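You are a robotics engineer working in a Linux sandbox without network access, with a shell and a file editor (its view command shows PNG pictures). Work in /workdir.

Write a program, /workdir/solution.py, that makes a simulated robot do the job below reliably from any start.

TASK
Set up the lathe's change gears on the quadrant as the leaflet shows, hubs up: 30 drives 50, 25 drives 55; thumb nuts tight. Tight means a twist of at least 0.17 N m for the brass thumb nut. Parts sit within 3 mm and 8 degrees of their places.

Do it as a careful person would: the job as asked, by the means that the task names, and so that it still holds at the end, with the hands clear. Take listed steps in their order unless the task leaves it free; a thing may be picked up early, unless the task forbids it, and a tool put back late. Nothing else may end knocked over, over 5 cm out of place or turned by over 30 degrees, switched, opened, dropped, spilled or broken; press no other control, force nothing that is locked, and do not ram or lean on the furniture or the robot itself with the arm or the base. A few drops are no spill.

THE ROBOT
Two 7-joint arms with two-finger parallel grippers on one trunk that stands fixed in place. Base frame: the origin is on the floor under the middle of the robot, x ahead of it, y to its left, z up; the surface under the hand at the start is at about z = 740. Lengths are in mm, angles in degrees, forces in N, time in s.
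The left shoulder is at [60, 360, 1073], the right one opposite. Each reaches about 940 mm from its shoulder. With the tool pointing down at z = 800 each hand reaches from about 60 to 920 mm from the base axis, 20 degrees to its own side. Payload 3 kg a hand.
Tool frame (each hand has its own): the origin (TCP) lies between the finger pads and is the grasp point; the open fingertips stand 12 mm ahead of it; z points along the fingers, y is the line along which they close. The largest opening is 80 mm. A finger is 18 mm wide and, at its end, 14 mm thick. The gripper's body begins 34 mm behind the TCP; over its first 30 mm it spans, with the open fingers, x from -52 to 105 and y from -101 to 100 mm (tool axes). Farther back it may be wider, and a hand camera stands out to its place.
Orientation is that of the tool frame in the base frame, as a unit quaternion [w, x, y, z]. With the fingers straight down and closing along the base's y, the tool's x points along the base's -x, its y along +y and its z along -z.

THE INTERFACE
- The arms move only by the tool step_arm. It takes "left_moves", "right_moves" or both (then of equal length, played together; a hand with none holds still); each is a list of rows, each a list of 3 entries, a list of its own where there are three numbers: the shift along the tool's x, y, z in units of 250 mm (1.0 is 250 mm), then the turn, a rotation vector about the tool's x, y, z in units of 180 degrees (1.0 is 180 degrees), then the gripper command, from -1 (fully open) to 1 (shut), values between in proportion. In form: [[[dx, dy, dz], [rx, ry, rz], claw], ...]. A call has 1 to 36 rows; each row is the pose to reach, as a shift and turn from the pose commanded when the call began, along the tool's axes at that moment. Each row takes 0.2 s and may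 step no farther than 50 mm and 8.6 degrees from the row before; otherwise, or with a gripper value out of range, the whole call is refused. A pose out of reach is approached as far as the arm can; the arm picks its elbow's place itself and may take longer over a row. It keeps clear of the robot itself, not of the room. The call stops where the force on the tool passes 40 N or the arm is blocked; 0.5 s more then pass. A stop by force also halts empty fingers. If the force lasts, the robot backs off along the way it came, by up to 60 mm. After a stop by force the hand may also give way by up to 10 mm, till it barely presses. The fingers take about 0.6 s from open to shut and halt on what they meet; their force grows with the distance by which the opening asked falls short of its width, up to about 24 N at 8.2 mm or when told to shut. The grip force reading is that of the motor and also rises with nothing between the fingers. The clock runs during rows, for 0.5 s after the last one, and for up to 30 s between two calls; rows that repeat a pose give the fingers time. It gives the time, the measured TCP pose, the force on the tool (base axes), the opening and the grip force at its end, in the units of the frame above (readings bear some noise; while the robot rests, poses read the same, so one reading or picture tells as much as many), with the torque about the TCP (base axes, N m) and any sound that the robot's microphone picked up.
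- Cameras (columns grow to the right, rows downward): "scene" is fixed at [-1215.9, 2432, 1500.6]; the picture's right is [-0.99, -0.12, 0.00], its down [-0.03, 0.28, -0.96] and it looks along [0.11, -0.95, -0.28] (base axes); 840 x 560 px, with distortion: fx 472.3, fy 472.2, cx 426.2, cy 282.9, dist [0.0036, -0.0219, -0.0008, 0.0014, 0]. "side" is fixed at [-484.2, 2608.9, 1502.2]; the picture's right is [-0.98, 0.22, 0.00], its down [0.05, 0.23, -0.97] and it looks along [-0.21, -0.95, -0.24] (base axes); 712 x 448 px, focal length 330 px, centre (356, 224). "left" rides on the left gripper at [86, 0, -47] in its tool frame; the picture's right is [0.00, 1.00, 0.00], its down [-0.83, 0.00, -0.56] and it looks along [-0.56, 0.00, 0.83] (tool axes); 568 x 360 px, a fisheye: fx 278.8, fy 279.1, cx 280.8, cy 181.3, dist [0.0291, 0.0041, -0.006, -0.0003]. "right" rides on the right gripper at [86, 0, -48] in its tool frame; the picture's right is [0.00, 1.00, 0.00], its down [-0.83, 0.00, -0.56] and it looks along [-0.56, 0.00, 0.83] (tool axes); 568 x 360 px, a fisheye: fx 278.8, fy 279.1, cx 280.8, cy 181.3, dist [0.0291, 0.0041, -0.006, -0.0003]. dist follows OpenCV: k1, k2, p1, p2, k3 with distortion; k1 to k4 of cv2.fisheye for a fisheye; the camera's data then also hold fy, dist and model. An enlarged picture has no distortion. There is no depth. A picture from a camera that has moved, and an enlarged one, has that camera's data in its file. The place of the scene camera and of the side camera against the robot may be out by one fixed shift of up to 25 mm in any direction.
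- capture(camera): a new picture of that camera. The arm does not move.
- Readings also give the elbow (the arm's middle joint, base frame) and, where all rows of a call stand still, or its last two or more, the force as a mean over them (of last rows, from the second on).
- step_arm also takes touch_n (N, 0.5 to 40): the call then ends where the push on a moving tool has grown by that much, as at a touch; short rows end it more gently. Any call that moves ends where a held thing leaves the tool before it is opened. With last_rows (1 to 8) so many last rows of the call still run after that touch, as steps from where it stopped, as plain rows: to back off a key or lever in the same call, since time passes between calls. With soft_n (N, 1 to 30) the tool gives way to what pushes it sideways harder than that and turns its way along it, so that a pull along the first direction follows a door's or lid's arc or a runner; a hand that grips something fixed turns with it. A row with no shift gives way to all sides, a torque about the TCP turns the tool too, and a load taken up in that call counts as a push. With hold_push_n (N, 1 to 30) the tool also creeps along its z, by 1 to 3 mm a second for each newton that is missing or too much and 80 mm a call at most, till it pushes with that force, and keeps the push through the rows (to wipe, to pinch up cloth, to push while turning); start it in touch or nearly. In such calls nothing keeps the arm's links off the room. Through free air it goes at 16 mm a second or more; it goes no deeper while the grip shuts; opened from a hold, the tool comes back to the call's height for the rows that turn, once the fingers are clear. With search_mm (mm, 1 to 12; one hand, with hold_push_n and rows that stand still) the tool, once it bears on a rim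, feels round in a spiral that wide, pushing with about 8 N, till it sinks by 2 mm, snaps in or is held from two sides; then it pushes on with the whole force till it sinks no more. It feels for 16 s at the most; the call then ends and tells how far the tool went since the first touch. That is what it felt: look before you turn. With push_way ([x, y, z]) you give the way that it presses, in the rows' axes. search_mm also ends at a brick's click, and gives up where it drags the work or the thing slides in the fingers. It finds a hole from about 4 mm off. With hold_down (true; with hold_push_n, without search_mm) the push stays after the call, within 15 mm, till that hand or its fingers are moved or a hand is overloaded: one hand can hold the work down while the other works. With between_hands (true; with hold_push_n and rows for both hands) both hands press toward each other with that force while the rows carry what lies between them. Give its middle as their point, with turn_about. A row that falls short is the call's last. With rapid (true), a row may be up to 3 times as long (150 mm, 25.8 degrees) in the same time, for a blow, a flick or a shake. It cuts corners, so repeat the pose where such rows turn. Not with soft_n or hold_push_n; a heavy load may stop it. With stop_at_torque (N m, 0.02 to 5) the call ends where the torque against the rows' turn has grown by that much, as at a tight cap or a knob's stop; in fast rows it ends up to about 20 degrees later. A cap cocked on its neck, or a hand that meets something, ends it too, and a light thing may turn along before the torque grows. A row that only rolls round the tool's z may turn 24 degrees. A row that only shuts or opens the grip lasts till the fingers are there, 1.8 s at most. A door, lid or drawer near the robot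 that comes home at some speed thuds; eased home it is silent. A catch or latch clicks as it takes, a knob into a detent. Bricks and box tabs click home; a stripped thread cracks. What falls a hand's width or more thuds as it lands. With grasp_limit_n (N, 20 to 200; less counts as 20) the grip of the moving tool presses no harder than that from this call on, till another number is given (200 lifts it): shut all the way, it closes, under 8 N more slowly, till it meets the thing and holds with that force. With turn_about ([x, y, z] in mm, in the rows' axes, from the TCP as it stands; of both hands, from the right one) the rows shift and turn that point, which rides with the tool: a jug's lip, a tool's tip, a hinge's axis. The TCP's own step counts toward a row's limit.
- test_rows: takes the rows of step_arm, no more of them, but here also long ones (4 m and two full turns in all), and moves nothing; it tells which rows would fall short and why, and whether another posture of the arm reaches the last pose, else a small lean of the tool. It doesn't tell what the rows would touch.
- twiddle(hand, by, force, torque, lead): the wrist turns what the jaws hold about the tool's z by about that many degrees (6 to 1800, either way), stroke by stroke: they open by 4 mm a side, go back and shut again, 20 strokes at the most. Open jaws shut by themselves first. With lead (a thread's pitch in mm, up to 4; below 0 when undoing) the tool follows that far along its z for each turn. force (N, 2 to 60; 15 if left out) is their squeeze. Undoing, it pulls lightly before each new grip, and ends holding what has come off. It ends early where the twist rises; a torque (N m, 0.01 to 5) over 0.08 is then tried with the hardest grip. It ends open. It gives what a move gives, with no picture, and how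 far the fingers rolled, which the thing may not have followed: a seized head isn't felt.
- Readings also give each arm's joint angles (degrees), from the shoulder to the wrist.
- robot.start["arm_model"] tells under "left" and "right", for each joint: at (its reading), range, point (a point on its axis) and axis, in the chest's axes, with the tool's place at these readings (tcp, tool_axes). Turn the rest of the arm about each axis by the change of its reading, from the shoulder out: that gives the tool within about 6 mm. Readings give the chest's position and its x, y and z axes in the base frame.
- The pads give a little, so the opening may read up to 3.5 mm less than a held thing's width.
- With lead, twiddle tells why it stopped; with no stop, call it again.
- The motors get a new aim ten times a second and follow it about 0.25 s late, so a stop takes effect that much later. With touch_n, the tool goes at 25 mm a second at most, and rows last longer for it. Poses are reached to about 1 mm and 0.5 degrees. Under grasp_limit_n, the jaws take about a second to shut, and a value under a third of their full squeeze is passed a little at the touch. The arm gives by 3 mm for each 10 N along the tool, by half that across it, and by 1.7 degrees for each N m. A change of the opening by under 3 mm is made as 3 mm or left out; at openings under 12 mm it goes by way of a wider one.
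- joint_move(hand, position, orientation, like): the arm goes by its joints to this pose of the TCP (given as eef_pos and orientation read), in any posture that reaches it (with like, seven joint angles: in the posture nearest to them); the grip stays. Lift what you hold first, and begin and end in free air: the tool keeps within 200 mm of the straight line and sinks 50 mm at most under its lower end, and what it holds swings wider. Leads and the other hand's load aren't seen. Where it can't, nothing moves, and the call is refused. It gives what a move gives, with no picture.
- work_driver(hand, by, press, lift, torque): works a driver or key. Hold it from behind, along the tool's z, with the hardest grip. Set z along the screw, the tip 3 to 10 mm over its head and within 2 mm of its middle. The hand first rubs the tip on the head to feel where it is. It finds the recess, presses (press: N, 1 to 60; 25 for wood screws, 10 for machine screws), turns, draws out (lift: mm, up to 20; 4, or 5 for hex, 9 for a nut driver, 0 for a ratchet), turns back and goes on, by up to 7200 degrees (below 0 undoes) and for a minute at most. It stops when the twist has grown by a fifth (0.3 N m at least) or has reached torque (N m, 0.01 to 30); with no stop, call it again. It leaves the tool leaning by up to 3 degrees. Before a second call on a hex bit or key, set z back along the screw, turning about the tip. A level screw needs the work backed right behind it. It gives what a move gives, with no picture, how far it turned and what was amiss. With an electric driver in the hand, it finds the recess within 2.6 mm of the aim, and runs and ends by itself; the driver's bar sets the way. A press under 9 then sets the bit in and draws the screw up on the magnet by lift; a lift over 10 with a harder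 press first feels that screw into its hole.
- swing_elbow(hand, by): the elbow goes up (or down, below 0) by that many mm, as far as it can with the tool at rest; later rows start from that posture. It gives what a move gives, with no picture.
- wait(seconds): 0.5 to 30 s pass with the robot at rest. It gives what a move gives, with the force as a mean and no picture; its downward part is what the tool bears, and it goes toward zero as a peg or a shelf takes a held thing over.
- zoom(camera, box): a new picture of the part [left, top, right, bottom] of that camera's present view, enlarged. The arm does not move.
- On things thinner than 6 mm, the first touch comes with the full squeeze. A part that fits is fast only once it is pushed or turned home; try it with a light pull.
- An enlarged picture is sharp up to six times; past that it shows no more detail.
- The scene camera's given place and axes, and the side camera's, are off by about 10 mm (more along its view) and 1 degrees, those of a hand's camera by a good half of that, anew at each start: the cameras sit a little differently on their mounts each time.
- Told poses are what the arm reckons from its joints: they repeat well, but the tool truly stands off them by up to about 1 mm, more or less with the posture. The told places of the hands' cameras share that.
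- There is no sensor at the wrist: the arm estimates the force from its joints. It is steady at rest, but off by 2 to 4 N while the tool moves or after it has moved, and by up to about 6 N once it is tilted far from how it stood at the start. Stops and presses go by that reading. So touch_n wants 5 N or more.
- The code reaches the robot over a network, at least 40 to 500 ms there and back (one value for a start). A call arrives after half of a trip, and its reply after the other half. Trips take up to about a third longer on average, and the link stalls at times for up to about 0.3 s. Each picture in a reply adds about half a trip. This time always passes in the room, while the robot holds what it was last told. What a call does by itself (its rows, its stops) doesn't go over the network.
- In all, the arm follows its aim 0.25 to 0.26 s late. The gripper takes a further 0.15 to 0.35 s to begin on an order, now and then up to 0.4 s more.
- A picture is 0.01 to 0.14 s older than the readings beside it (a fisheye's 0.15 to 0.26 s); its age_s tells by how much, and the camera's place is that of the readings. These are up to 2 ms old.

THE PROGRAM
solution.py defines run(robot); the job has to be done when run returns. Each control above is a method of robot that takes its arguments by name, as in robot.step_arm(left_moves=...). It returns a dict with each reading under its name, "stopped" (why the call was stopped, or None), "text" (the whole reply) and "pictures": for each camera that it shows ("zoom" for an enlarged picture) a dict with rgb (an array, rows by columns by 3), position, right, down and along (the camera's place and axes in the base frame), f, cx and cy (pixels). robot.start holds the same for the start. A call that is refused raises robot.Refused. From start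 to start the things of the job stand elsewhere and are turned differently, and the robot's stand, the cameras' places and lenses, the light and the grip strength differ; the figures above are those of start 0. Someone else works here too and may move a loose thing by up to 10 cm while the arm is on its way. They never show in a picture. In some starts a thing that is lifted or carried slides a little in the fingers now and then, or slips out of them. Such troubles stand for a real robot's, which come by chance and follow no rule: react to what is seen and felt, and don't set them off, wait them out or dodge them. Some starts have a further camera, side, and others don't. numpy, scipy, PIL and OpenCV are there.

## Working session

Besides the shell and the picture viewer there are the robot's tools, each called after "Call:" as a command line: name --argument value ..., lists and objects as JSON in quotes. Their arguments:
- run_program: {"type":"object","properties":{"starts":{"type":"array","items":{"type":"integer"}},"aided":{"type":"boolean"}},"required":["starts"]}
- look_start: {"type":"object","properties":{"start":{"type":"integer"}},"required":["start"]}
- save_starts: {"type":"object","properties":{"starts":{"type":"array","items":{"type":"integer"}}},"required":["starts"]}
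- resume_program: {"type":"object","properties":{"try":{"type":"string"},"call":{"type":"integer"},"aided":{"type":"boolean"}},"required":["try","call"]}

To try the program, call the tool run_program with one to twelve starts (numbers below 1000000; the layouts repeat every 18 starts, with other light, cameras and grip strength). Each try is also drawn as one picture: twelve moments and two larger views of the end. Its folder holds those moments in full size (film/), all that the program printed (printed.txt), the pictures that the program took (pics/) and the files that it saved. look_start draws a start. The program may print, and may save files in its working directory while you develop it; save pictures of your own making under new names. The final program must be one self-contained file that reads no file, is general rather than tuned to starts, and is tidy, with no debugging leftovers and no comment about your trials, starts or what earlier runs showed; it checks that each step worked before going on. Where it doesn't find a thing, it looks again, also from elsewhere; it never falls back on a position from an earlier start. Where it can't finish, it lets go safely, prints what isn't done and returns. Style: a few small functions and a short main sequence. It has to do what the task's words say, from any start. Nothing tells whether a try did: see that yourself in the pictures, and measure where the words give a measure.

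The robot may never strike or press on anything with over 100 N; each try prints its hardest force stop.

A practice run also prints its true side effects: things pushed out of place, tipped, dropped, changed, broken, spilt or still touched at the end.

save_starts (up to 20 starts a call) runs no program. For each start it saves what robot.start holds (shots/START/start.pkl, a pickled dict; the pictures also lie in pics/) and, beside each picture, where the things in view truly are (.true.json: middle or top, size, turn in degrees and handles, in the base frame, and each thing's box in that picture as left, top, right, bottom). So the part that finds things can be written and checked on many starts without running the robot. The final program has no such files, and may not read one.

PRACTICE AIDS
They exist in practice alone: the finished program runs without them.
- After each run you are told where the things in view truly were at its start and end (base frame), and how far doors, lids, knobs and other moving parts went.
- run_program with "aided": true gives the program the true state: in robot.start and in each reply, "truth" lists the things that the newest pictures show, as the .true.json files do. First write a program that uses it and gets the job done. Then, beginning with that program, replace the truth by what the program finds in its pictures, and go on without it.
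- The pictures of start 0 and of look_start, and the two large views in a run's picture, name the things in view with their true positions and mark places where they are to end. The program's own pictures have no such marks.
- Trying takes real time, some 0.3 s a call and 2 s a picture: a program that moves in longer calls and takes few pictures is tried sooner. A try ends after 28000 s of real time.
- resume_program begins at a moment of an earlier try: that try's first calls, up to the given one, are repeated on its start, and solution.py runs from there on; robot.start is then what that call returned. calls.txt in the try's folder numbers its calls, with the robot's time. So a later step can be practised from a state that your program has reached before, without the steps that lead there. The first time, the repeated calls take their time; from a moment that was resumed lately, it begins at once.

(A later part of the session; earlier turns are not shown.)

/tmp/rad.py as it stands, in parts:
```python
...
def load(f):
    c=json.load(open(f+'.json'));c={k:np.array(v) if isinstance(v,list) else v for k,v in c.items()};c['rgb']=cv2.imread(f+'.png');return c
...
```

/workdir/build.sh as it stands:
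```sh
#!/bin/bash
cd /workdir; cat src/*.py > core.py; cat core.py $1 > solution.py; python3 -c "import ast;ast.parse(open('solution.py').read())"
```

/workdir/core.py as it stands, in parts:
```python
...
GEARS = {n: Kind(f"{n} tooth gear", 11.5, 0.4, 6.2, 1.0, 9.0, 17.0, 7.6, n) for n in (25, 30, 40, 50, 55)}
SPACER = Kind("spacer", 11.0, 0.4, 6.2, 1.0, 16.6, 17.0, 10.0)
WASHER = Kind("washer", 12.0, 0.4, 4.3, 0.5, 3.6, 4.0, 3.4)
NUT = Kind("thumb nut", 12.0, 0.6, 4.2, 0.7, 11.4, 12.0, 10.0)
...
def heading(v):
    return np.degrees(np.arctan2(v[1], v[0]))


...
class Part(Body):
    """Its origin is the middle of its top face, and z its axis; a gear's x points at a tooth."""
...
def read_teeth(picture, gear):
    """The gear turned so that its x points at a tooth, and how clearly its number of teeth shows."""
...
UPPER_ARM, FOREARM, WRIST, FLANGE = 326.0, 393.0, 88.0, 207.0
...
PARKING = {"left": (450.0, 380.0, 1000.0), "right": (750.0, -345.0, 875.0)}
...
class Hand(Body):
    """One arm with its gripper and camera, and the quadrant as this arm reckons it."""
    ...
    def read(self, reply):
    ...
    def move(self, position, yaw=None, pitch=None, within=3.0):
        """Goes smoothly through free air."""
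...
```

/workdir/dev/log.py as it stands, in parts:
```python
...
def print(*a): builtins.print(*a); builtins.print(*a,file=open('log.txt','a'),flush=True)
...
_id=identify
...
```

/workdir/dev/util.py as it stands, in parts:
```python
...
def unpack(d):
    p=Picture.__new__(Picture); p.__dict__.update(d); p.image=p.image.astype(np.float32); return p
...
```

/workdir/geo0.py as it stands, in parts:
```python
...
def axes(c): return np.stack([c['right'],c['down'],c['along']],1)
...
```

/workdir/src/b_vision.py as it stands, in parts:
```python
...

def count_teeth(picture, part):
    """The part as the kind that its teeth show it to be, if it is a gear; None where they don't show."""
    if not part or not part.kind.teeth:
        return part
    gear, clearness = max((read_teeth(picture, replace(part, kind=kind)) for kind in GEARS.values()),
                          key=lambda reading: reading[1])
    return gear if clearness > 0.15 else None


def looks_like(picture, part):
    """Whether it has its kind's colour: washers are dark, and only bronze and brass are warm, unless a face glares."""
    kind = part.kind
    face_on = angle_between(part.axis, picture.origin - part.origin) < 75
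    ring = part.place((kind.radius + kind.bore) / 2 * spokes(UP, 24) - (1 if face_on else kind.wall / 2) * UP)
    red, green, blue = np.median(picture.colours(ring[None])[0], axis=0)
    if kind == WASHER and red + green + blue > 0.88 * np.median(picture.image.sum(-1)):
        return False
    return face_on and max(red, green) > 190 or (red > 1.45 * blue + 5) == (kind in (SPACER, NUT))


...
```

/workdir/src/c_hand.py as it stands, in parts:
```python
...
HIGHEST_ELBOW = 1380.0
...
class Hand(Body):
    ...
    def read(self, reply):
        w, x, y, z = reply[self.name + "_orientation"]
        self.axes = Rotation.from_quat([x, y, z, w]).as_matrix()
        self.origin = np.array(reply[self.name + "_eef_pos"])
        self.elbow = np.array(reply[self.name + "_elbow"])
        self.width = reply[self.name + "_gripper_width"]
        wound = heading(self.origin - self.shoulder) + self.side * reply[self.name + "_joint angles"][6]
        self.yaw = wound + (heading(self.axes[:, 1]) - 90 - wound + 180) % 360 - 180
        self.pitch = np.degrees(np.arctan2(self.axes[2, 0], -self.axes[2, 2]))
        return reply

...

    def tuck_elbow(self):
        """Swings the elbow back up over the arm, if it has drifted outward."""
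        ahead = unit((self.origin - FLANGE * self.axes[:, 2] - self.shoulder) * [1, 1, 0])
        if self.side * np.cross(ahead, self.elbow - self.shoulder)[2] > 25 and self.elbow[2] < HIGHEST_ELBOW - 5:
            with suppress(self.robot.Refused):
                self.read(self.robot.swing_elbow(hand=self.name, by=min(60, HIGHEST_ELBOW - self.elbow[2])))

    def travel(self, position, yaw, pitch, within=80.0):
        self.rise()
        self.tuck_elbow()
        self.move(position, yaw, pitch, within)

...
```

```bash
cd /workdir && ls runs | tail -30; sed -n 1,90p runs/039_start32/log.txt | cut -c1-200
```

```text
033_start10
033_start11
033_start12
033_start13
033_start14
033_start15
033_start16
033_start17
034_start13
035_start13
036_start16
037_start18
037_start19
037_start20
037_start22
037_start24
037_start44
037_start49
037_start52
038_start18
039_start25
039_start26
039_start27
039_start28
039_start29
039_start32
039_start33
039_start34
039_start36
039_start39
[19 28s] cal left [689.51  55.31 762.96] 0.19
[35 55s] cal right [689.47  54.93 762.23] 0.12
[39 62s]   id [600.89 358.3  760.  ] 30 tooth gear [602.15 357.05 765.52] ax [-0.    0.01  1.  ] ph 2.1
[40 62s]   id [728.39 328.3  760.  ] 50 tooth gear [727.39 327.36 765.17] ax [0.01 0.01 1.  ] ph -0.1
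[41 62s]   id [576.89  13.3  760.  ] thumb nut [577.88  11.54 758.78] ax [0.01 0.01 1.  ] ph -0.0
[42 62s]   id [773.39 133.3  760.  ] spacer [771.9  135.41 765.19] ax [-0. -0.  1.] ph 0.0
[43 62s]   id [747.89 179.8  760.  ] spacer [746.74 181.39 765.46] ax [0. 0. 1.] ph -0.0
[44 62s]   id [584.39 139.3  760.  ] washer [584.86 139.84 760.61] ax [0.01 0.01 1.  ] ph -0.0
[45 62s]   id [582.89 259.3  760.  ] washer [584.44 259.78 760.79] ax [-0. -0.  1.] ph -0.0
[46 62s]   id [584.39 199.3  760.  ] washer [584.6  199.74 760.43] ax [0.01 0.01 1.  ] ph -0.0
[47 62s]   id [602.39 484.3  760.  ] None
[53 92s]   id [ 594.63 -132.69  760.  ] thumb nut [ 595.08 -132.91  762.44] ax [-0.05 -0.02  1.  ] ph -0.0
[54 92s]   id [671.13 -93.69 760.  ] spacer [670.7  -93.77 764.99] ax [-0.02 -0.02  1.  ] ph 0.0
[55 92s]   id [ 644.13 -197.19  760.  ] spacer [ 644.85 -194.75  764.93] ax [-0.01  0.04  1.  ] ph 0.0
[56 92s]   id [ 753.63 -222.69  760.  ] 55 tooth gear [ 753.02 -220.66  764.32] ax [0. 0. 1.] ph -0.3
[57 92s]   id [ 764.13 -201.69  760.  ] None
[60 106s]   id [520.13 -37.41 760.  ] thumb nut [522.15 -35.12 755.31] ax [-0.46 -0.02  0.89] ph -0.7
[60 106s] == STEP 30 tooth gear spindle
[63 115s]   fit 30 tooth gear [603.23 356.73 765.57] ax [ 0.01 -0.    1.  ] ph 0.0 0.94
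[66 120s] feel 0.2 [603.26 356.72 770.43] off [-0.06 -0.12 -0.13] F [0.6, -0.6, 0.9]
[68 124s] picked left yaw 0 pitch 0 w 22.3 30 tooth gear [-0.04  0.12  4.73] ax [-0. -0. -1.] ph 177.7
[69 124s]   fit 30 tooth gear [603.14 356.32 860.59] ax [ 0. -0.  1.] ph 2.3 0.86
[69 124s] hold 30 tooth gear [-0.05  0.01  4.81] ax [-0.  0. -1.] ph 178.1 w 22.3
[69 124s] plan_place 0
[71 129s] sight [ 0.13 -0.28 -0.37] 0.0
[72 129s]   fit 30 tooth gear [681.95 100.9  867.79] ax [0.   0.01 1.  ] ph 1.9 0.85
[72 129s] hold 30 tooth gear [-0.04  0.02  4.81] ax [-0.  0. -1.] ph 178.1 w 22.3
[74 134s] feel 0.9 [682.44 100.46 801.6 ] off [ 0.36 -0.06  0.8 ] F [0.1, -0.4, 1.7]
[78 139s]   fit 30 tooth gear [682.68 100.92 797.61] ax [-0.  0.  1.] ph 0.0 0.66
[78 139s] INSPECT spindle 30 tooth gear [0.36 0.18 0.45]
[78 139s] == STEP spacer leadscrew
[81 146s]   fit None 0.0
Trying again: the spacer is no longer where it lay.
[84 148s]   id [ 645.35 -194.25  760.  ] 40 tooth gear [ 644.51 -195.03  765.01] ax [-0.01  0.01  1.  ] ph 0.1
[85 148s]   id [ 762.35 -201.75  760.  ] None
[86 148s]   id [ 625.85 -192.75  760.  ] None
[88 158s]   fit None 0.0
[90 161s]   fit None 0.0
[90 161s] INSPECT leadscrew spacer None
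[92 166s]   fit None 0.0
Trying again: the spacer is no longer where it lay.
[95 168s]   id [671.2  -94.77 760.  ] 25 tooth gear [670.62 -93.86 765.09] ax [-0. -0.  1.] ph 0.7
[96 168s]   id [ 764.2  -202.77  760.  ] None
[97 168s]   id [ 624.7  -193.77  760.  ] None
[98 168s]   id [645.7   85.23 760.  ] None
[99 168s]   id [645.7  137.73 760.  ] None
[101 182s]   fit None 0.0
[103 186s]   fit None 0.0
[103 186s] INSPECT leadscrew spacer None
[106 194s]   fit spacer [771.91 135.02 765.39] ax [0.01 0.   1.  ] ph 0.0 0.95
[109 200s] feel 0.5 [771.93 135.02 767.84] off [-0.23 -0.42 -0.14] F [1.3, -1.3, -0.6]
Trying again: the spacer is not between the fingers.
[114 205s]   id [781.2  78.1 760. ] spacer [779.72  81.42 765.16] ax [ 0.01 -0.    1.  ] ph -0.0
[115 205s]   id [641.7 136.6 760. ] None
[116 205s]   id [644.7  96.1 760. ] None
[118 215s]   fit None 0.0
[120 218s]   fit None 0.0
[120 218s] INSPECT leadscrew spacer None
[122 223s]   fit spacer [779.7   80.91 765.79] ax [ 0. -0.  1.] ph -0.0 0.95
[125 229s] feel 0.5 [779.71  80.9  768.23] off [-0.41 -0.2  -0.13] F [-0.5, -0.2, 0.3]
[127 233s] picked left yaw -28 pitch 0 w 20.8 spacer [-0.26  0.38  2.31] ax [-0. -0. -1.] ph 151.8
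[128 233s]   fit spacer [780.34  80.45 863.84] ax [ 0. -0.  1.] ph -0.0 0.85
[128 233s] hold spacer [-0.73  0.01  2.56] ax [-0.   -0.01 -1.  ] ph 151.8 w 20.8
[128 233s] plan_place 0
[130 236s] sight [-0.05 -0.47  0.16] -0.0
[131 236s]   fit spacer [682.86   9.49 866.75] ax [-0.   -0.01  1.  ] ph 28.2 0.83
[131 236s] hold spacer [-0.84 -0.02  2.66] ax [-0.   -0.01 -1.  ] ph 151.8 w 20.8
[133 241s] feel 0.5 [681.76   9.26 799.97] off [-0.06 -0.16  0.43] F [1.0, -1.0, -0.9]
[137 246s]   fit spacer [682.38   9.23 797.7 ] ax [ 0. -0.  1.] ph -0.0 0.71
[137 246s] INSPECT leadscrew spacer [-0.31 -0.6   0.54]
[137 246s] == STEP 50 tooth gear middle
[139 249s]   fit 50 tooth gear [728.19 326.77 765.06] ax [ 0. -0.  1.] ph 0.0 0.91
[142 255s] feel 0.8 [728.21 326.76 769.9 ] off [ 0.49 -0.66  0.1 ] F [-0.1, -1.3, 1.1]
[144 259s] picked left yaw -4 pitch 0 w 22.3 50 tooth gear [0.57 0.64 4.94] ax [-0.01 -0.01 -1.  ] ph 176.0
[145 259s]   fit 50 tooth gear [727.96 326.21 861.34] ax [0. 0. 1.] ph -0.1 0.85
[145 259s] hold 50 tooth gear [ 0.65 -0.03  4.36] ax [-0. -0. -1.] ph 176.4 w 22.3
[145 259s] plan_place -52
[147 264s] sight [ 0.27 -0.46 -0.14] 0.01
[148 264s]   fit 50 tooth gear [704.45  55.14 866.67] ax [-0. -0.  1.] ph -48.1 0.88
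[148 264s] hold 50 tooth gear [ 0.56 -0.01  4.43] ax [-0. -0. -1.] ph 176.3 w 22.3
[150 269s] feel 0.7 [704.29  54.45 801.46] off [ 0.01 -0.15  0.64] F [-0.2, 0.0, 0.1]
[154 275s]   fit 50 tooth gear [704.06  55.31 797.82] ax [0. 0. 1.] ph -0.0 0.7
[154 275s] INSPECT middle 50 tooth gear [ 0.31 -0.08  0.66]
[154 275s] == STEP spacer spindle
[156 280s]   fit spacer [747.09 180.69 765.7 ] ax [-0. -0.  1.] ph 0.0 0.97
[159 285s] feel 0.4 [747.08 180.68 768.13] off [ 0.12 -0.08 -0.33] F [0.9, -2.0, 0.6]
[161 289s] picked left yaw -80 pitch 0 w 20.8 spacer [ 0.1 -0.1  2.1] ax [-0. -0. -1.] ph 100.2
[162 289s]   fit spacer [747.28 180.48 863.79] ax [ 0. -0.  1.] ph -0.6 0.82
[162 289s] hold spacer [ 0.08 -0.01  2.41] ax [-0.  0. -1.] ph 100.2 w 20.8
[162 289s] plan_place 0
```

```bash
cd /workdir/dev && cat v9.py util.py | head -80; python3 v9.py 039_start32:54 039_start32:55 039_start32:84 039_start32:95
```

```text
from util import *
K={k.name:k for k in (*GEARS.values(),SPACER,WASHER,NUT)}
ims=[];lab=[]
for a in sys.argv[1:]:
    r,n=a.split(':')
    d,(spot,res)=pickle.load(open(f'/workdir/runs/{r}/p{int(n):03d}_id.pkl','rb')); p=unpack(d); im=p.image.astype(np.uint8); t=a
    if res:
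        part=Part(res[0],res[1],K[res[2]]); im=draw(p,part.outline(p)[0])
        t+=f"\n{res[2]} share {fit(p,part,(3,3,6,8,8,1),(0.3,0.2))[1]:.2f} clar {clarity(p,part):.2f} face {angle_between(part.axis,p.origin-part.origin):.0f} n {len(part.outline(p)[0])}"
    h,w=im.shape[:2]; s=max(h,w); o=np.zeros((s,s,3),np.uint8); o[:h,:w]=im
    ims.append(o); lab.append(t)
tile(ims,'a.png',min(4,len(ims)),480,lab)
import sys,pickle,glob,time,json
sys.path.insert(0,'/workdir')
from core import *
np.set_printoptions(suppress=True,precision=2,linewidth=220)
def unpack(d):
    p=Picture.__new__(Picture); p.__dict__.update(d); p.image=p.image.astype(np.float32); return p
def tile(ims,out,cols=4,size=400,labels=None):
    h=int(size*ims[0].shape[0]/ims[0].shape[1])
    ims=[cv2.resize(np.clip(i,0,255).astype(np.uint8),(size,h),interpolation=cv2.INTER_AREA if i.shape[1]>size else cv2.INTER_CUBIC) for i in ims]
    ims=[i if i.ndim==3 else np.dstack([i]*3) for i in ims]
    if labels:
        for i,l in zip(ims,labels):
            for k,t in enumerate(str(l).split('\n')): cv2.putText(i,t,(3,14+14*k),0,0.42,(255,255,0),1,cv2.LINE_AA)
    while len(ims)%cols: ims.append(np.zeros_like(ims[0]))
    cv2.imwrite('/workdir/my/'+out,np.vstack([np.hstack(ims[i:i+cols]) for i in range(0,len(ims),cols)])[...,::-1])
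def draw(p,pts,col=(255,0,0),im=None,r=1):
    im=p.image.astype(np.uint8).copy() if im is None else im
    for u in p.project(pts):
        if np.all(np.abs(u)<5000): cv2.circle(im,(int(u[0]*16),int(u[1]*16)),16*r,col,-1,cv2.LINE_AA,4)
    return im
```

View /workdir/my/a.png

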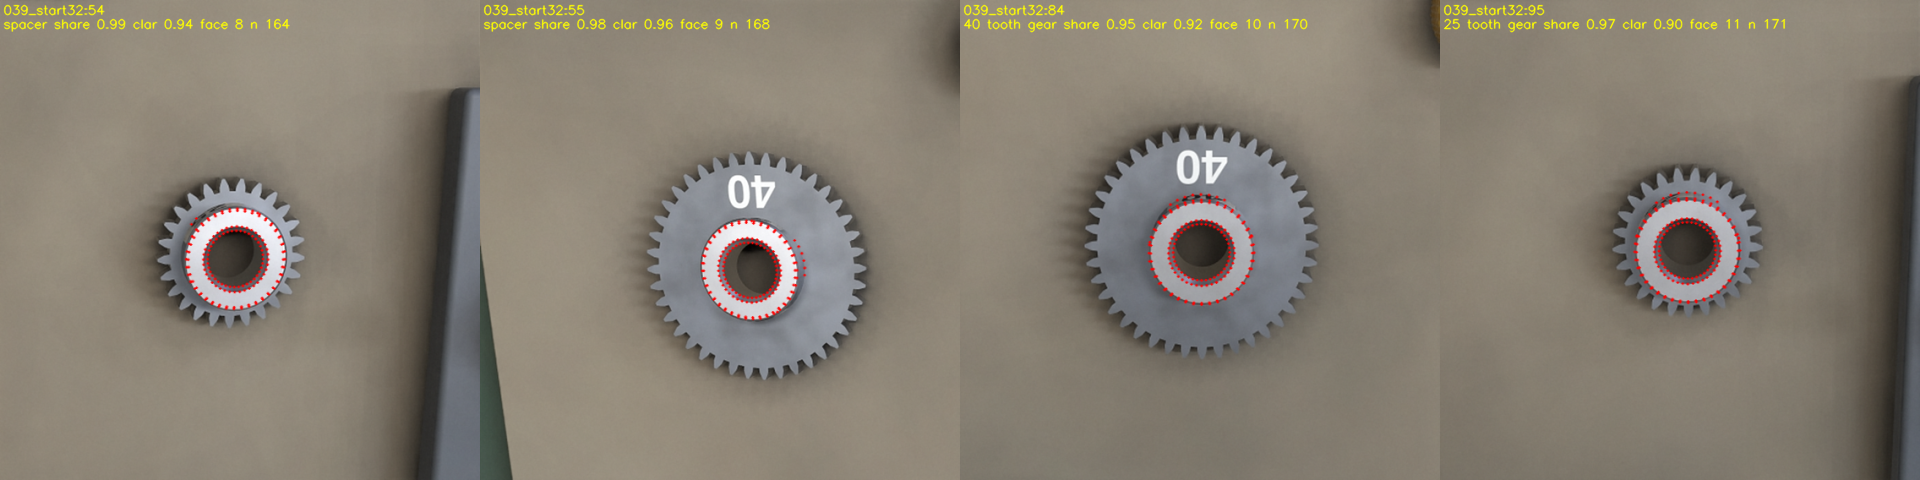

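```bash
cd /workdir/dev && cat > t_teeth.py <<'EOF'
from util import *
import collections
K={k.name:k for k in (*GEARS.values(),SPACER,WASHER,NUT)}
out=collections.defaultdict(list)
for f in sorted(glob.glob('/workdir/runs/03[379]*/p*_id.pkl')):
    d,(spot,res)=pickle.load(open(f,'rb'))
    if not res: continue
    p=unpack(d); part=Part(res[0],res[1],K[res[2]])
    if part.fallen: continue
    c=max((read_teeth(p,replace(part,kind=k))[1],k.teeth) for k in GEARS.values())
    out[res[2] if not part.kind.teeth else 'gear'].append((round(c[0],2),c[1],f[14:]))
for k,v in out.items():
    v.sort()
    print(k,len(v)); 
    for x in (v[:8] if k=='gear' else v[-10:]): print('   ',x)
EOF
time python3 t_teeth.py
```

```text
spacer 64
    (np.float32(0.13), 40, '037_start22/p042_id.pkl')
    (np.float32(0.14), 25, '033_start11/p035_id.pkl')
    (np.float32(0.14), 25, '037_start52/p047_id.pkl')
    (np.float32(0.14), 30, '037_start44/p042_id.pkl')
    (np.float32(0.15), 55, '037_start20/p040_id.pkl')
    (np.float32(0.48), 25, '033_start10/p052_id.pkl')
    (np.float32(0.49), 25, '039_start32/p054_id.pkl')
    (np.float32(0.54), 40, '039_start32/p055_id.pkl')
    (np.float32(0.55), 25, '039_start29/p055_id.pkl')
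    (np.float32(0.56), 40, '039_start39/p052_id.pkl')
gear 143
    (np.float32(0.27), 25, '039_start33/p050_id.pkl')
    (np.float32(0.41), 25, '033_start13/p049_id.pkl')
    (np.float32(0.41), 25, '037_start49/p057_id.pkl')
    (np.float32(0.43), 25, '033_start14/p052_id.pkl')
    (np.float32(0.43), 25, '033_start15/p047_id.pkl')
    (np.float32(0.43), 25, '033_start17/p040_id.pkl')
    (np.float32(0.45), 25, '037_start20/p053_id.pkl')
    (np.float32(0.46), 25, '037_start22/p052_id.pkl')
thumb nut 92
    (np.float32(0.13), 25, '039_start34/p049_id.pkl')
    (np.float32(0.13), 30, '033_start14/p036_id.pkl')
    (np.float32(0.13), 30, '037_start19/p046_id.pkl')
    (np.float32(0.14), 25, '039_start25/p058_id.pkl')
    (np.float32(0.14), 25, '039_start33/p058_id.pkl')
    (np.float32(0.14), 50, '037_start44/p050_id.pkl')
    (np.float32(0.16), 25, '033_start10/p047_id.pkl')
    (np.float32(0.16), 25, '033_start11/p048_id.pkl')
    (np.float32(0.17), 25, '033_start11/p044_id.pkl')
    (np.float32(0.19), 25, '039_start29/p054_id.pkl')
washer 80
    (np.float32(0.12), 25, '033_start11/p038_id.pkl')
    (np.float32(0.12), 25, '039_start29/p043_id.pkl')
    (np.float32(0.12), 25, '039_start34/p048_id.pkl')
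    (np.float32(0.12), 40, '039_start26/p046_id.pkl')
    (np.float32(0.13), 25, '033_start15/p223_id.pkl')
    (np.float32(0.13), 30, '037_start22/p039_id.pkl')
    (np.float32(0.13), 30, '039_start28/p045_id.pkl')
    (np.float32(0.14), 30, '033_start12/p040_id.pkl')
    (np.float32(0.14), 30, '039_start28/p047_id.pkl')
    (np.float32(0.15), 30, '039_start26/p047_id.pkl')
real	0m7.693s
user	0m5.095s
sys	0m1.281s
```

```bash
cd /workdir && cat dev/forearm.py; awk '{print}' runs/039_start32/elbow.txt | head -30 | cut -c1-130; grep -c swing runs/039_start*/elbow.txt
```

```text
import sys,glob,re,pickle,json,numpy as np
from scipy.spatial.transform import Rotation as R
st=pickle.load(open('/workdir/shots/17/start.pkl','rb')); M=st['arm_model']['right']; C=np.array(st['chest position'])
P=np.array(M['point']);A=np.array(M['axis']);q0=np.array(M['at'])
w=P[4]; e=P[3]; f=A[4]; bulge=w-384*f  # start of the forearm's tube
def fk(q,pts,n):
    pts=np.array(pts,float)
    for i in reversed(range(n)): pts=P[i]+R.from_rotvec(A[i]/np.linalg.norm(A[i])*(q[i]-q0[i]),degrees=True).apply(pts-P[i])
    return pts+C
QY={4:-45,12:-45,16:5}
for run in sys.argv[1:]:
  for d in sorted(glob.glob(f'/workdir/runs/{run}_start*')):
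    n=int(d.split('start')[1]); dy=QY.get(n%18,55)-55; rows=[]
    for l in open(d+'/elbow.txt'):
        v=[eval(x) for x in re.findall(r'\[.*?\]',l)]; b=fk(v[2],[bulge+60*f,w],4)
        rows.append((b[0,1]-dy,b[1,1]-dy,b[0,2],l.split()[0],v[0],b[0].round(),v[1]))
    a=min(rows); z=max((r for r in rows if r[0]<-240),key=lambda r:r[2],default=rows[0])
    print(d[-11:],'bulge y',round(a[0]),a[3:],'| wrist y',round(min(r[1] for r in rows)),'| z',round(z[2]),z[3],z[5])
1 step_arm [679.6, -200.2, 899.2] [291.9, -381.2, 1301.9] [-16.8, 32.7, 34.5, 105.8, -23.9, 48.9, 29.5] [501.0, 200.4, 1045.1] [73
2 swing_elbow [680.6, -200.0, 900.1] [289.0, -370.1, 1306.2] [-12.8, 31.4, 30.0, 105.9, -20.4, 48.2, 27.3] [501.0, 200.3, 1045.0] 
3 step_arm [749.1, -345.5, 874.9] [318.9, -415.0, 1263.8] [-19.4, 40.6, 24.6, 93.0, -20.4, 51.0, 12.9] [501.1, 200.3, 1045.0] [73.
4 step_arm [749.1, -345.4, 874.8] [318.9, -415.0, 1263.8] [-19.4, 40.6, 24.5, 93.0, -20.4, 50.9, 12.9] [520.0, 150.2, 1030.1] [111
7 step_arm [749.1, -345.2, 874.9] [318.9, -415.0, 1263.8] [-19.3, 40.6, 24.5, 93.0, -20.4, 50.9, 12.9] [685.4, 50.5, 906.9] [298.2
9 step_arm [749.2, -345.0, 874.9] [318.9, -415.0, 1263.8] [-19.3, 40.6, 24.5, 93.0, -20.4, 50.9, 12.9] [689.1, 52.3, 906.8] [309.0
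11 swing_elbow [749.1, -345.5, 874.8] [318.9, -415.0, 1263.8] [-19.4, 40.6, 24.5, 93.0, -20.4, 50.9, 12.9] [689.1, 52.0, 907.1] [2
12 step_arm [749.1, -345.1, 874.8] [318.9, -415.0, 1263.8] [-19.3, 40.6, 24.5, 93.0, -20.4, 50.9, 12.9] [655.0, 90.2, 899.8] [254.
14 step_arm [749.2, -345.2, 874.8] [318.9, -415.0, 1263.8] [-19.3, 40.6, 24.5, 93.0, -20.4, 50.9, 12.9] [707.5, 48.0, 897.9] [334.
16 step_arm [749.1, -345.1, 874.8] [318.9, -415.0, 1263.8] [-19.3, 40.6, 24.5, 93.0, -20.4, 50.9, 12.9] [685.4, 45.0, 906.7] [266.
18 step_arm [749.1, -345.2, 874.8] [318.9, -415.0, 1263.8] [-19.3, 40.6, 24.5, 93.0, -20.4, 50.9, 12.9] [662.4, 62.3, 903.9] [250.
20 step_arm [749.1, -345.1, 874.8] [319.1, -414.1, 1264.0] [-19.3, 40.6, 24.5, 93.0, -20.3, 50.9, 12.9] [449.7, 379.1, 1000.8] [16
21 swing_elbow [749.2, -345.0, 875.0] [318.8, -393.0, 1269.0] [-12.4, 38.9, 16.1, 93.3, -13.1, 49.7, 8.8] [449.9, 378.9, 1000.8] [
22 step_arm [685.3, 52.5, 909.8] [324.9, -242.0, 1223.0] [17.5, 49.1, 23.5, 72.0, -19.7, 63.1, 9.5] [449.8, 378.8, 1000.9] [16.1, 
24 swing_elbow [685.3, 52.3, 910.2] [315.8, -230.0, 1227.9] [22.5, 47.5, 15.9, 72.4, -13.1, 62.0, 6.4] [449.9, 378.7, 1000.9] [16.
25 step_arm [685.3, 56.8, 910.4] [305.0, -210.9, 1229.1] [29.5, 47.0, 6.2, 71.9, -5.4, 61.3, 57.8] [449.8, 378.8, 1000.9] [16.1, 4
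27 step_arm [635.6, 47.8, 903.5] [255.0, -227.0, 1298.2] [33.6, 31.7, 2.1, 105.3, -25.5, 25.3, 48.3] [449.8, 378.7, 1000.9] [16.1,
29 step_arm [657.2, 42.9, 902.1] [324.9, -199.0, 1177.0] [27.0, 57.4, 16.4, 53.6, -18.4, 88.5, -11.7] [449.8, 378.7, 1000.9] [16.1
31 step_arm [689.4, 50.2, 910.3] [328.1, -245.0, 1220.1] [16.3, 49.7, 24.9, 71.3, -21.0, 63.3, -46.0] [449.9, 378.6, 1000.9] [16.1
33 swing_elbow [689.4, 50.2, 910.5] [317.8, -230.9, 1226.0] [22.0, 48.0, 16.2, 71.7, -13.4, 62.1, -49.4] [449.9, 378.6, 1000.9] [1
34 step_arm [664.2, 38.9, 907.7] [280.0, -232.8, 1277.9] [27.7, 36.6, 6.7, 93.4, -6.1, 40.5, 3.5] [449.9, 378.7, 1000.9] [16.1, 41
36 step_arm [748.4, -345.9, 874.7] [317.2, -345.8, 1273.9] [4.2, 37.5, -3.5, 94.0, 2.7, 48.4, -0.3] [449.9, 378.7, 1000.9] [16.1, 
37 step_arm [748.4, -345.9, 874.8] [317.2, -345.8, 1273.9] [4.2, 37.4, -3.5, 94.1, 2.7, 48.4, -0.3] [702.5, 245.2, 996.7] [288.0, 
48 step_arm [748.4, -345.6, 875.0] [317.2, -345.8, 1273.9] [4.2, 37.4, -3.5, 94.0, 2.7, 48.4, -0.3] [482.0, 243.7, 997.1] [113.9, 
50 step_arm [748.5, -345.5, 875.0] [317.2, -345.8, 1273.9] [4.2, 37.4, -3.5, 94.0, 2.7, 48.4, -0.3] [450.8, 380.1, 1000.7] [18.1, 
51 step_arm [704.8, -134.4, 997.6] [307.9, -283.0, 1272.0] [16.6, 37.9, 1.8, 71.9, 3.9, 84.5, 17.4] [450.7, 380.3, 1000.7] [18.1, 
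58 step_arm [501.1, -125.3, 997.5] [156.1, -315.1, 1382.1] [20.8, 4.4, 5.2, 122.3, 6.4, 67.3, 23.0] [450.6, 380.1, 1000.7] [18.1, 
61 step_arm [749.6, -345.4, 875.3] [319.2, -341.0, 1271.9] [6.1, 38.0, -5.8, 93.1, 4.9, 49.4, -1.8] [450.7, 380.1, 1000.7] [18.1, 
62 step_arm [749.8, -345.4, 875.1] [319.0, -341.0, 1271.1] [6.1, 38.0, -5.8, 93.1, 4.9, 49.3, -1.7] [598.9, 355.6, 865.6] [231.9, 
64 step_arm [749.7, -345.1, 875.2] [319.2, -340.9, 1272.2] [6.1, 38.0, -5.8, 93.1, 4.9, 49.3, -1.7] [602.5, 357.4, 866.6] [234.0, 
runs/039_start25/elbow.txt:46
runs/039_start26/elbow.txt:9
runs/039_start27/elbow.txt:5
runs/039_start28/elbow.txt:6
runs/039_start29/elbow.txt:4
runs/039_start32/elbow.txt:5
runs/039_start33/elbow.txt:4
runs/039_start34/elbow.txt:4
runs/039_start36/elbow.txt:7
runs/039_start39/elbow.txt:5
```

```bash
cd /workdir && grep -B1 swing runs/039_start32/elbow.txt | head -60 | cut -c1-260; head -30 runs/039_start32/calls.txt | cut -c1-150
```

```text
1 step_arm [679.6, -200.2, 899.2] [291.9, -381.2, 1301.9] [-16.8, 32.7, 34.5, 105.8, -23.9, 48.9, 29.5] [501.0, 200.4, 1045.1] [73.0, 348.0, 1399.2] [13.7, -11.8, 6.0, 135.8, 1.5, 55.9, 18.7]
2 swing_elbow [680.6, -200.0, 900.1] [289.0, -370.1, 1306.2] [-12.8, 31.4, 30.0, 105.9, -20.4, 48.2, 27.3] [501.0, 200.3, 1045.0] [73.0, 348.0, 1399.2] [13.7, -11.7, 6.0, 135.8, 1.5, 55.9, 18.7]
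--
9 step_arm [749.2, -345.0, 874.9] [318.9, -415.0, 1263.8] [-19.3, 40.6, 24.5, 93.0, -20.4, 50.9, 12.9] [689.1, 52.3, 906.8] [309.0, 288.0, 1272.0] [9.9, 38.5, 19.9, 89.8, -15.2, 54.2, -46.9]
11 swing_elbow [749.1, -345.5, 874.8] [318.9, -415.0, 1263.8] [-19.4, 40.6, 24.5, 93.0, -20.4, 50.9, 12.9] [689.1, 52.0, 907.1] [291.0, 252.2, 1277.1] [24.6, 36.6, 1.8, 90.1, -1.4, 53.0, -54.7]
--
20 step_arm [749.1, -345.1, 874.8] [319.1, -414.1, 1264.0] [-19.3, 40.6, 24.5, 93.0, -20.3, 50.9, 12.9] [449.7, 379.1, 1000.8] [16.1, 418.1, 1391.1] [22.8, -24.5, -26.0, 152.8, -13.9, 50.1, 7.8]
21 swing_elbow [749.2, -345.0, 875.0] [318.8, -393.0, 1269.0] [-12.4, 38.9, 16.1, 93.3, -13.1, 49.7, 8.8] [449.9, 378.9, 1000.8] [16.1, 418.1, 1391.1] [22.9, -24.4, -25.9, 152.7, -13.9, 50.1, 7.8]
22 step_arm [685.3, 52.5, 909.8] [324.9, -242.0, 1223.0] [17.5, 49.1, 23.5, 72.0, -19.7, 63.1, 9.5] [449.8, 378.8, 1000.9] [16.1, 418.1, 1391.1] [22.9, -24.4, -25.9, 152.7, -13.9, 50.1, 7.8]
24 swing_elbow [685.3, 52.3, 910.2] [315.8, -230.0, 1227.9] [22.5, 47.5, 15.9, 72.4, -13.1, 62.0, 6.4] [449.9, 378.7, 1000.9] [16.1, 418.1, 1391.1] [22.9, -24.4, -25.9, 152.7, -13.9, 50.1, 7.8]
--
31 step_arm [689.4, 50.2, 910.3] [328.1, -245.0, 1220.1] [16.3, 49.7, 24.9, 71.3, -21.0, 63.3, -46.0] [449.9, 378.6, 1000.9] [16.1, 418.1, 1391.1] [22.8, -24.4, -25.9, 152.7, -13.8, 50.1, 7.8]
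33 swing_elbow [689.4, 50.2, 910.5] [317.8, -230.9, 1226.0] [22.0, 48.0, 16.2, 71.7, -13.4, 62.1, -49.4] [449.9, 378.6, 1000.9] [16.1, 418.1, 1391.1] [22.8, -24.4, -25.9, 152.7, -13.8, 50.1, 7.8]
1 3.0 s step_arm
2 4.0 s swing_elbow
3 6.2 s step_arm
4 7.5 s step_arm
5 7.6 s capture
6 7.7 s zoom
7 11.4 s step_arm
8 11.5 s zoom
9 14.8 s step_arm
10 14.9 s zoom
11 16.3 s swing_elbow
12 18.7 s step_arm
13 18.7 s zoom
14 22.2 s step_arm
15 22.3 s zoom
16 25.0 s step_arm
17 25.1 s zoom
18 28.4 s step_arm
19 28.5 s zoom
20 32.6 s step_arm
21 33.7 s swing_elbow
22 37.4 s step_arm
23 37.5 s zoom
24 38.7 s swing_elbow
25 41.9 s step_arm
26 41.9 s zoom
27 44.5 s step_arm
28 44.5 s zoom
29 48.1 s step_arm
30 48.1 s zoom
```

```bash
cd /workdir && cat > dev/t_swing.py <<'EOF'


def run(robot):
    h = Hand(robot, "right")
    print(robot.start["right_eef_pos"], robot.start["right_elbow"], robot.start["right_joint angles"])
    h.move(np.array([680.0, -200.0, 900.0]), 0, 0)
    for by in (60, 60, 60, 20, 10):
        r = robot.swing_elbow(hand="right", by=by)
        print(by, r["time_s"], r["right_elbow"], r["right_joint angles"], r["stopped"], [l for l in r["text"].split("\n") if ":" not in l[:25]])
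        h.read(r)
    h.move(np.array(PARKING["right"]), 0, 0)
    print(h.elbow)
EOF
./build.sh dev/t_swing.py
```

```text
(no output)
```

Call:
run_program --starts '[32]'

```text
start 32: the program ran to its end; ended at 10 s after 7 calls; force stops 0; side effects: none; picture: runs/040_start32/film.png
truly, at the start (base frame, mm): twenty five tooth gear middle [671.0, -94.0, 757.0], turned -57.0 degrees; thirty tooth gear middle [603.0, 357.0, 757.0], turned -130.0 degrees; fifty tooth gear middle [728.0, 327.0, 757.0], turned -166.0 degrees; fifty five tooth gear middle [753.0, -221.0, 757.0], turned 144.0 degrees; bronze spacer middle [747.0, 181.0, 757.0], turned -94.0 degrees; bronze spacer middle [772.0, 135.0, 757.0], turned 21.0 degrees; black stud washer middle [585.0, 260.0, 759.0], turned -90.0 degrees; black stud washer middle [585.0, 200.0, 759.0], turned -90.0 degrees; black stud washer middle [585.0, 140.0, 759.0], turned -90.0 degrees; brass thumb nut middle [578.0, 13.0, 755.0], turned 14.0 degrees; brass thumb nut middle [595.0, -133.0, 755.0], turned 171.0 degrees; brass thumb nut middle [526.0, -35.0, 751.0], turned -102.0 degrees; gear quadrant middle [690.0, 55.0, 790.0], turned -90.0 degrees; gear kit board middle [670.0, 55.0, 751.0], turned -90.0 degrees; forty tooth gear middle [645.0, -195.0, 757.0], turned -90.0 degrees
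truly, at the end (base frame, mm): twenty five tooth gear middle [671.0, -94.0, 757.0], turned -57.0 degrees; thirty tooth gear middle [603.0, 357.0, 757.0], turned -130.0 degrees; fifty tooth gear middle [728.0, 327.0, 757.0], turned -166.0 degrees; fifty five tooth gear middle [753.0, -221.0, 757.0], turned 144.0 degrees; bronze spacer middle [747.0, 181.0, 757.0], turned -94.0 degrees; bronze spacer middle [772.0, 135.0, 757.0], turned 21.0 degrees; black stud washer middle [585.0, 260.0, 759.0], turned -90.0 degrees; black stud washer middle [585.0, 200.0, 759.0], turned -90.0 degrees; black stud washer middle [585.0, 140.0, 759.0], turned -90.0 degrees; brass thumb nut middle [578.0, 13.0, 755.0], turned 14.0 degrees; brass thumb nut middle [595.0, -133.0, 755.0], turned 171.0 degrees; brass thumb nut middle [526.0, -35.0, 751.0], turned -102.0 degrees; forty tooth gear middle [645.0, -195.0, 757.0], turned -90.0 degrees; gear leaflet middle [930.0, -35.0, 873.0], turned -90.0 degrees; gear quadrant middle [690.0, 55.0, 790.0], turned -90.0 degrees; gear kit board middle [670.0, 55.0, 751.0], turned -90.0 degrees
[451.6, -177.3, 1083.1] [-5.9, -282.8, 1384.0] [-18.3, -27.0, 39.5, 137.9, 18.6, 64.7, 9.8]
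60 4.0 [288.2, -368.9, 1305.9] [-12.4, 31.2, 29.4, 106.0, -20.0, 48.0, 27.0] None ['right hand out of reach, approached as far as the arm can: row 1']
60 5.0 [282.9, -349.0, 1310.8] [-4.9, 29.3, 21.0, 106.3, -13.9, 46.9, 23.2] None ['right hand out of reach, approached as far as the arm can: row 1']
60 5.9 [284.1, -349.0, 1311.0] [-4.9, 29.3, 21.0, 106.3, -13.9, 46.9, 23.3] None ['right hand out of reach, approached as far as the arm can: row 1']
20 6.7 [284.1, -349.0, 1311.0] [-4.9, 29.3, 21.0, 106.3, -13.9, 46.9, 23.3] None []
10 7.6 [284.1, -349.0, 1311.0] [-4.9, 29.3, 21.0, 106.3, -13.9, 46.9, 23.3] None []
[ 319.  -394.  1268.9]
```

```bash
cd /workdir && cat > dev/t_swing.py <<'EOF'


def tuck(h, r):
    j = r[h.name + "_joint angles"]
    ahead = heading(h.origin - FLANGE * h.axes[:, 2] - h.shoulder)
    like = [-h.side * ahead, j[1], 0, j[3], 0, j[5], h.side * (h.yaw - ahead)]
    print("before", r["time_s"], h.origin, h.elbow, j, np.round(like))
    try:
        r = h.robot.joint_move(hand=h.name, position=r[h.name + "_eef_pos"], orientation=r[h.name + "_orientation"], like=like)
    except h.robot.Refused as e:
        print("refused", e); return
    h.read(r)
    print("after ", r["time_s"], h.origin, h.elbow, r[h.name + "_joint angles"], r["stopped"], [l for l in r["text"].split("\n") if ":" not in l[:25]])


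def run(robot):
    h = Hand(robot, "right")
    l = Hand(robot, "left")
    l.move(np.array(PARKING["left"]), 0, 0)
    for p, yaw, pitch in [((680, -200, 900), 0, 0), ((750, -345, 875), 0, 0), ((685, 52, 910), 80, 0), ((685, 52, 910), -20, -20), ((560, -40, 900), 60, 25), ((620, -140, 900), -60, 25), ((750, -345, 875), 0, 0)]:
        h.move(np.array(p, float), yaw, pitch, 30)
        tuck(h, robot.wait(seconds=0.5))
EOF
./build.sh dev/t_swing.py
```

```text
(no output)
```

Call:
run_program --starts '[32]'

```text
start 32: the program ran to its end; ended at 47 s after 22 calls; force stops 0; side effects: none; picture: runs/041_start32/film.png
truly, at the start (base frame, mm): twenty five tooth gear middle [671.0, -94.0, 757.0], turned -57.0 degrees; thirty tooth gear middle [603.0, 357.0, 757.0], turned -130.0 degrees; fifty tooth gear middle [728.0, 327.0, 757.0], turned -166.0 degrees; fifty five tooth gear middle [753.0, -221.0, 757.0], turned 144.0 degrees; bronze spacer middle [747.0, 181.0, 757.0], turned -94.0 degrees; bronze spacer middle [772.0, 135.0, 757.0], turned 21.0 degrees; black stud washer middle [585.0, 260.0, 759.0], turned -90.0 degrees; black stud washer middle [585.0, 200.0, 759.0], turned -90.0 degrees; black stud washer middle [585.0, 140.0, 759.0], turned -90.0 degrees; brass thumb nut middle [578.0, 13.0, 755.0], turned 14.0 degrees; brass thumb nut middle [595.0, -133.0, 755.0], turned 171.0 degrees; brass thumb nut middle [526.0, -35.0, 751.0], turned -102.0 degrees; gear quadrant middle [690.0, 55.0, 790.0], turned -90.0 degrees; gear kit board middle [670.0, 55.0, 751.0], turned -90.0 degrees; forty tooth gear middle [645.0, -195.0, 757.0], turned -90.0 degrees
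truly, at the end (base frame, mm): twenty five tooth gear middle [671.0, -94.0, 757.0], turned -57.0 degrees; thirty tooth gear middle [603.0, 357.0, 757.0], turned -130.0 degrees; fifty tooth gear middle [728.0, 327.0, 757.0], turned -166.0 degrees; fifty five tooth gear middle [753.0, -221.0, 757.0], turned 144.0 degrees; bronze spacer middle [747.0, 181.0, 757.0], turned -94.0 degrees; bronze spacer middle [772.0, 135.0, 757.0], turned 21.0 degrees; black stud washer middle [585.0, 260.0, 759.0], turned -90.0 degrees; black stud washer middle [585.0, 200.0, 759.0], turned -90.0 degrees; black stud washer middle [585.0, 140.0, 759.0], turned -90.0 degrees; brass thumb nut middle [578.0, 13.0, 755.0], turned 14.0 degrees; brass thumb nut middle [595.0, -133.0, 755.0], turned 171.0 degrees; brass thumb nut middle [526.0, -35.0, 751.0], turned -102.0 degrees; forty tooth gear middle [645.0, -195.0, 757.0], turned -90.0 degrees; yellow duster middle [678.0, 525.0, 766.0], its own corners [[654.0, 479.0, 741.0], [568.0, 539.0, 744.0], [713.0, 518.0, 810.0], [729.0, 438.0, 747.0]], 19% lying open; gear leaflet middle [930.0, -35.0, 873.0], turned -90.0 degrees; gear quadrant middle [690.0, 55.0, 790.0], turned -90.0 degrees
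before 6.4 [ 680.4 -200.4  899.5] [ 292.1 -380.9 1301.9] [-16.8, 32.7, 34.4, 105.7, -23.9, 49.0, 29.4] [ 14.  33.   0. 106.   0.  49.  14.]
after  8.3 [ 680.3 -200.5  899.4] [ 270.  -296.1 1313.9] [18.8, 27.7, -4.7, 106.5, 2.9, 46.1, 12.7] None []
before 11.5 [ 750.5 -344.7  874.9] [ 317.8 -340.1 1272.2] [6.5, 37.9, -6.1, 93.4, 5.1, 48.8, -1.8] [ 1. 38.  0. 93.  0. 49.  1.]
after  12.5 [ 750.7 -345.   875.1] [ 319.1 -355.1 1272.1] [1.1, 37.8, 0.1, 93.4, -0.1, 48.7, 1.2] None []
before 17.5 [684.5  52.4 910.9] [ 318.  -234.2 1227.9] [20.8, 47.6, 18.3, 72.8, -15.2, 61.9, -39.2] [ 33.  48.   0.  73.   0.  62. -46.]
after  18.8 [684.6  52.3 911.8] [ 299.2 -204.9 1233. ] [32.8, 46.0, 1.0, 73.1, -1.2, 61.0, -45.9] None []
before 24.8 [685.   52.2 909.4] [ 238.  -151.1 1250. ] [57.3, 43.7, -26.8, 87.5, 2.2, 41.2, 57.4] [38. 44.  0. 88.  0. 41. 58.]
after  26.0 [685.2  52.1 909.2] [ 261. -181. 1258.] [45.4, 41.1, -11.9, 87.0, -13.3, 42.1, 66.2] None []
before 31.6 [560.  -40.5 899.7] [ 265.8 -238.  1295.2] [27.2, 32.7, 9.9, 95.8, -15.3, 75.6, -16.5] [ 36.  33.   0.  96.   0.  76. -24.]
after  32.8 [560.1 -40.6 899.3] [ 246.9 -211.  1295.2] [40.5, 32.5, -5.8, 96.1, -7.1, 74.4, -21.8] None []
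before 39.4 [ 619.9 -140.   900.5] [ 254.  -273.  1321.1] [30.1, 26.4, -15.9, 109.2, 37.5, 58.5, 51.5] [ 13.  26.   0. 109.   0.  58.  73.]
after  41.2 [ 619.6 -140.1  900.8] [ 271.1 -338.1 1321. ] [-0.8, 26.3, 17.9, 110.5, 21.0, 52.8, 61.5] None []
before 45.8 [ 749.9 -345.4  875.4] [ 319.1 -382.1 1270.9] [-8.6, 38.3, 11.7, 93.4, -10.1, 49.2, 7.4] [ 1. 38.  0. 93.  0. 49.  2.]
after  46.9 [ 750.  -345.4  875.5] [ 318.  -354.  1272.9] [1.4, 37.6, -0.1, 93.6, -0.4, 48.6, 1.8] None []
```

```bash
cd /workdir && python3 - <<'EOF'
import re
p='src/c_hand.py'; s=open(p).read()
old=s[s.index("    def tuck_elbow(self):"):s.index("    def travel(self")]
new='''    def tuck_elbow(self):
        """Brings the elbow back over the arm if it has drifted outward, by asking for the opposite roll of the arm."""
        if self.joints[2] > 10 and self.elbow[2] < HIGHEST_ELBOW:
            x, y, z, w = Rotation.from_matrix(self.axes).as_quat()
            with suppress(self.robot.Refused):
                self.read(self.robot.joint_move(hand=self.name, position=list(self.origin), orientation=[w, x, y, z],
                                                like=list(self.joints * [1, 1, -1.5, 1, 1, 1, 1])))

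'''
s=s.replace(old,new)
s=s.replace('''        wound = heading(self.origin - self.shoulder) + self.side * reply[self.name + "_joint angles"][6]
''','''        self.joints = np.array(reply[self.name + "_joint angles"])
        wound = heading(self.origin - self.shoulder) + self.side * self.joints[6]
''')
open(p,'w').write(s)

p='src/b_vision.py'; s=open(p).read()
old=s[s.index("def count_teeth("):s.index("def looks_like(")]
new='''def count_teeth(picture, part):
    """A gear as the kind that its teeth show it to be, or None; a seeming spacer amid teeth is a gear's hub."""
    if not part or part.kind in (WASHER, NUT):
        return part
    gear, clearness = max((read_teeth(picture, replace(part, kind=kind)) for kind in GEARS.values()),
                          key=lambda reading: reading[1])
    if part.kind == SPACER:
        return gear if clearness > 0.35 else part
    return gear if clearness > 0.15 else None


'''
s=s.replace(old,new)
open(p,'w').write(s)
EOF
cat > dev/t_swing.py <<'EOF'


def run(robot):
    h = Hand(robot, "right")
    l = Hand(robot, "left")
    l.move(np.array(PARKING["left"]), 0, 0)
    for p, yaw, pitch in [((680, -200, 900), 0, 0), ((750, -345, 875), 0, 0), ((685, 52, 910), 80, 0), ((685, 52, 910), -20, -20), ((560, -40, 900), 60, 25), ((620, -140, 900), -60, 25),((560, -100, 866), 90, 25), ((750, -345, 875), 0, 0)]:
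        h.move(np.array(p, float), yaw, pitch, 30)
        print(h.origin.round(), h.elbow, h.joints); h.tuck_elbow(); print('  ->', h.origin.round(), h.elbow, h.joints)
EOF
./build.sh dev/t_swing.py
cd dev && cat > t_teeth2.py <<'EOF'
from util import *
import collections
K={k.name:k for k in (*GEARS.values(),SPACER,WASHER,NUT)}
v=[]
for f in sorted(glob.glob('/workdir/runs/03[2-9]*/p*_fit.pkl')):
    d,(gs,name,reach,res)=pickle.load(open(f,'rb'))
    if not res or name!='spacer': continue
    p=unpack(d); part=Part(res[0],res[1],SPACER)
    c=max((read_teeth(p,replace(part,kind=k))[1],k.teeth) for k in GEARS.values())
    v.append((round(float(c[0]),2),c[1],f[14:],round(float(res[0][2]))))
v.sort(); print(len(v)); print(*v[-10:],sep='\n')
EOF
python3 t_teeth2.py
```

```text
216
(0.17, 25, '039_start32/p131_fit.pkl', 867)
(0.17, 30, '033_start10/p097_fit.pkl', 864)
(0.17, 30, '033_start15/p085_fit.pkl', 868)
(0.18, 25, '033_start16/p126_fit.pkl', 816)
(0.18, 25, '039_start25/p112_fit.pkl', 766)
(0.18, 25, '039_start33/p094_fit.pkl', 798)
(0.18, 25, '039_start36/p136_fit.pkl', 863)
(0.19, 25, '033_start13/p096_fit.pkl', 863)
(0.19, 25, '037_start44/p096_fit.pkl', 798)
(0.22, 25, '037_start18/p088_fit.pkl', 868)
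```

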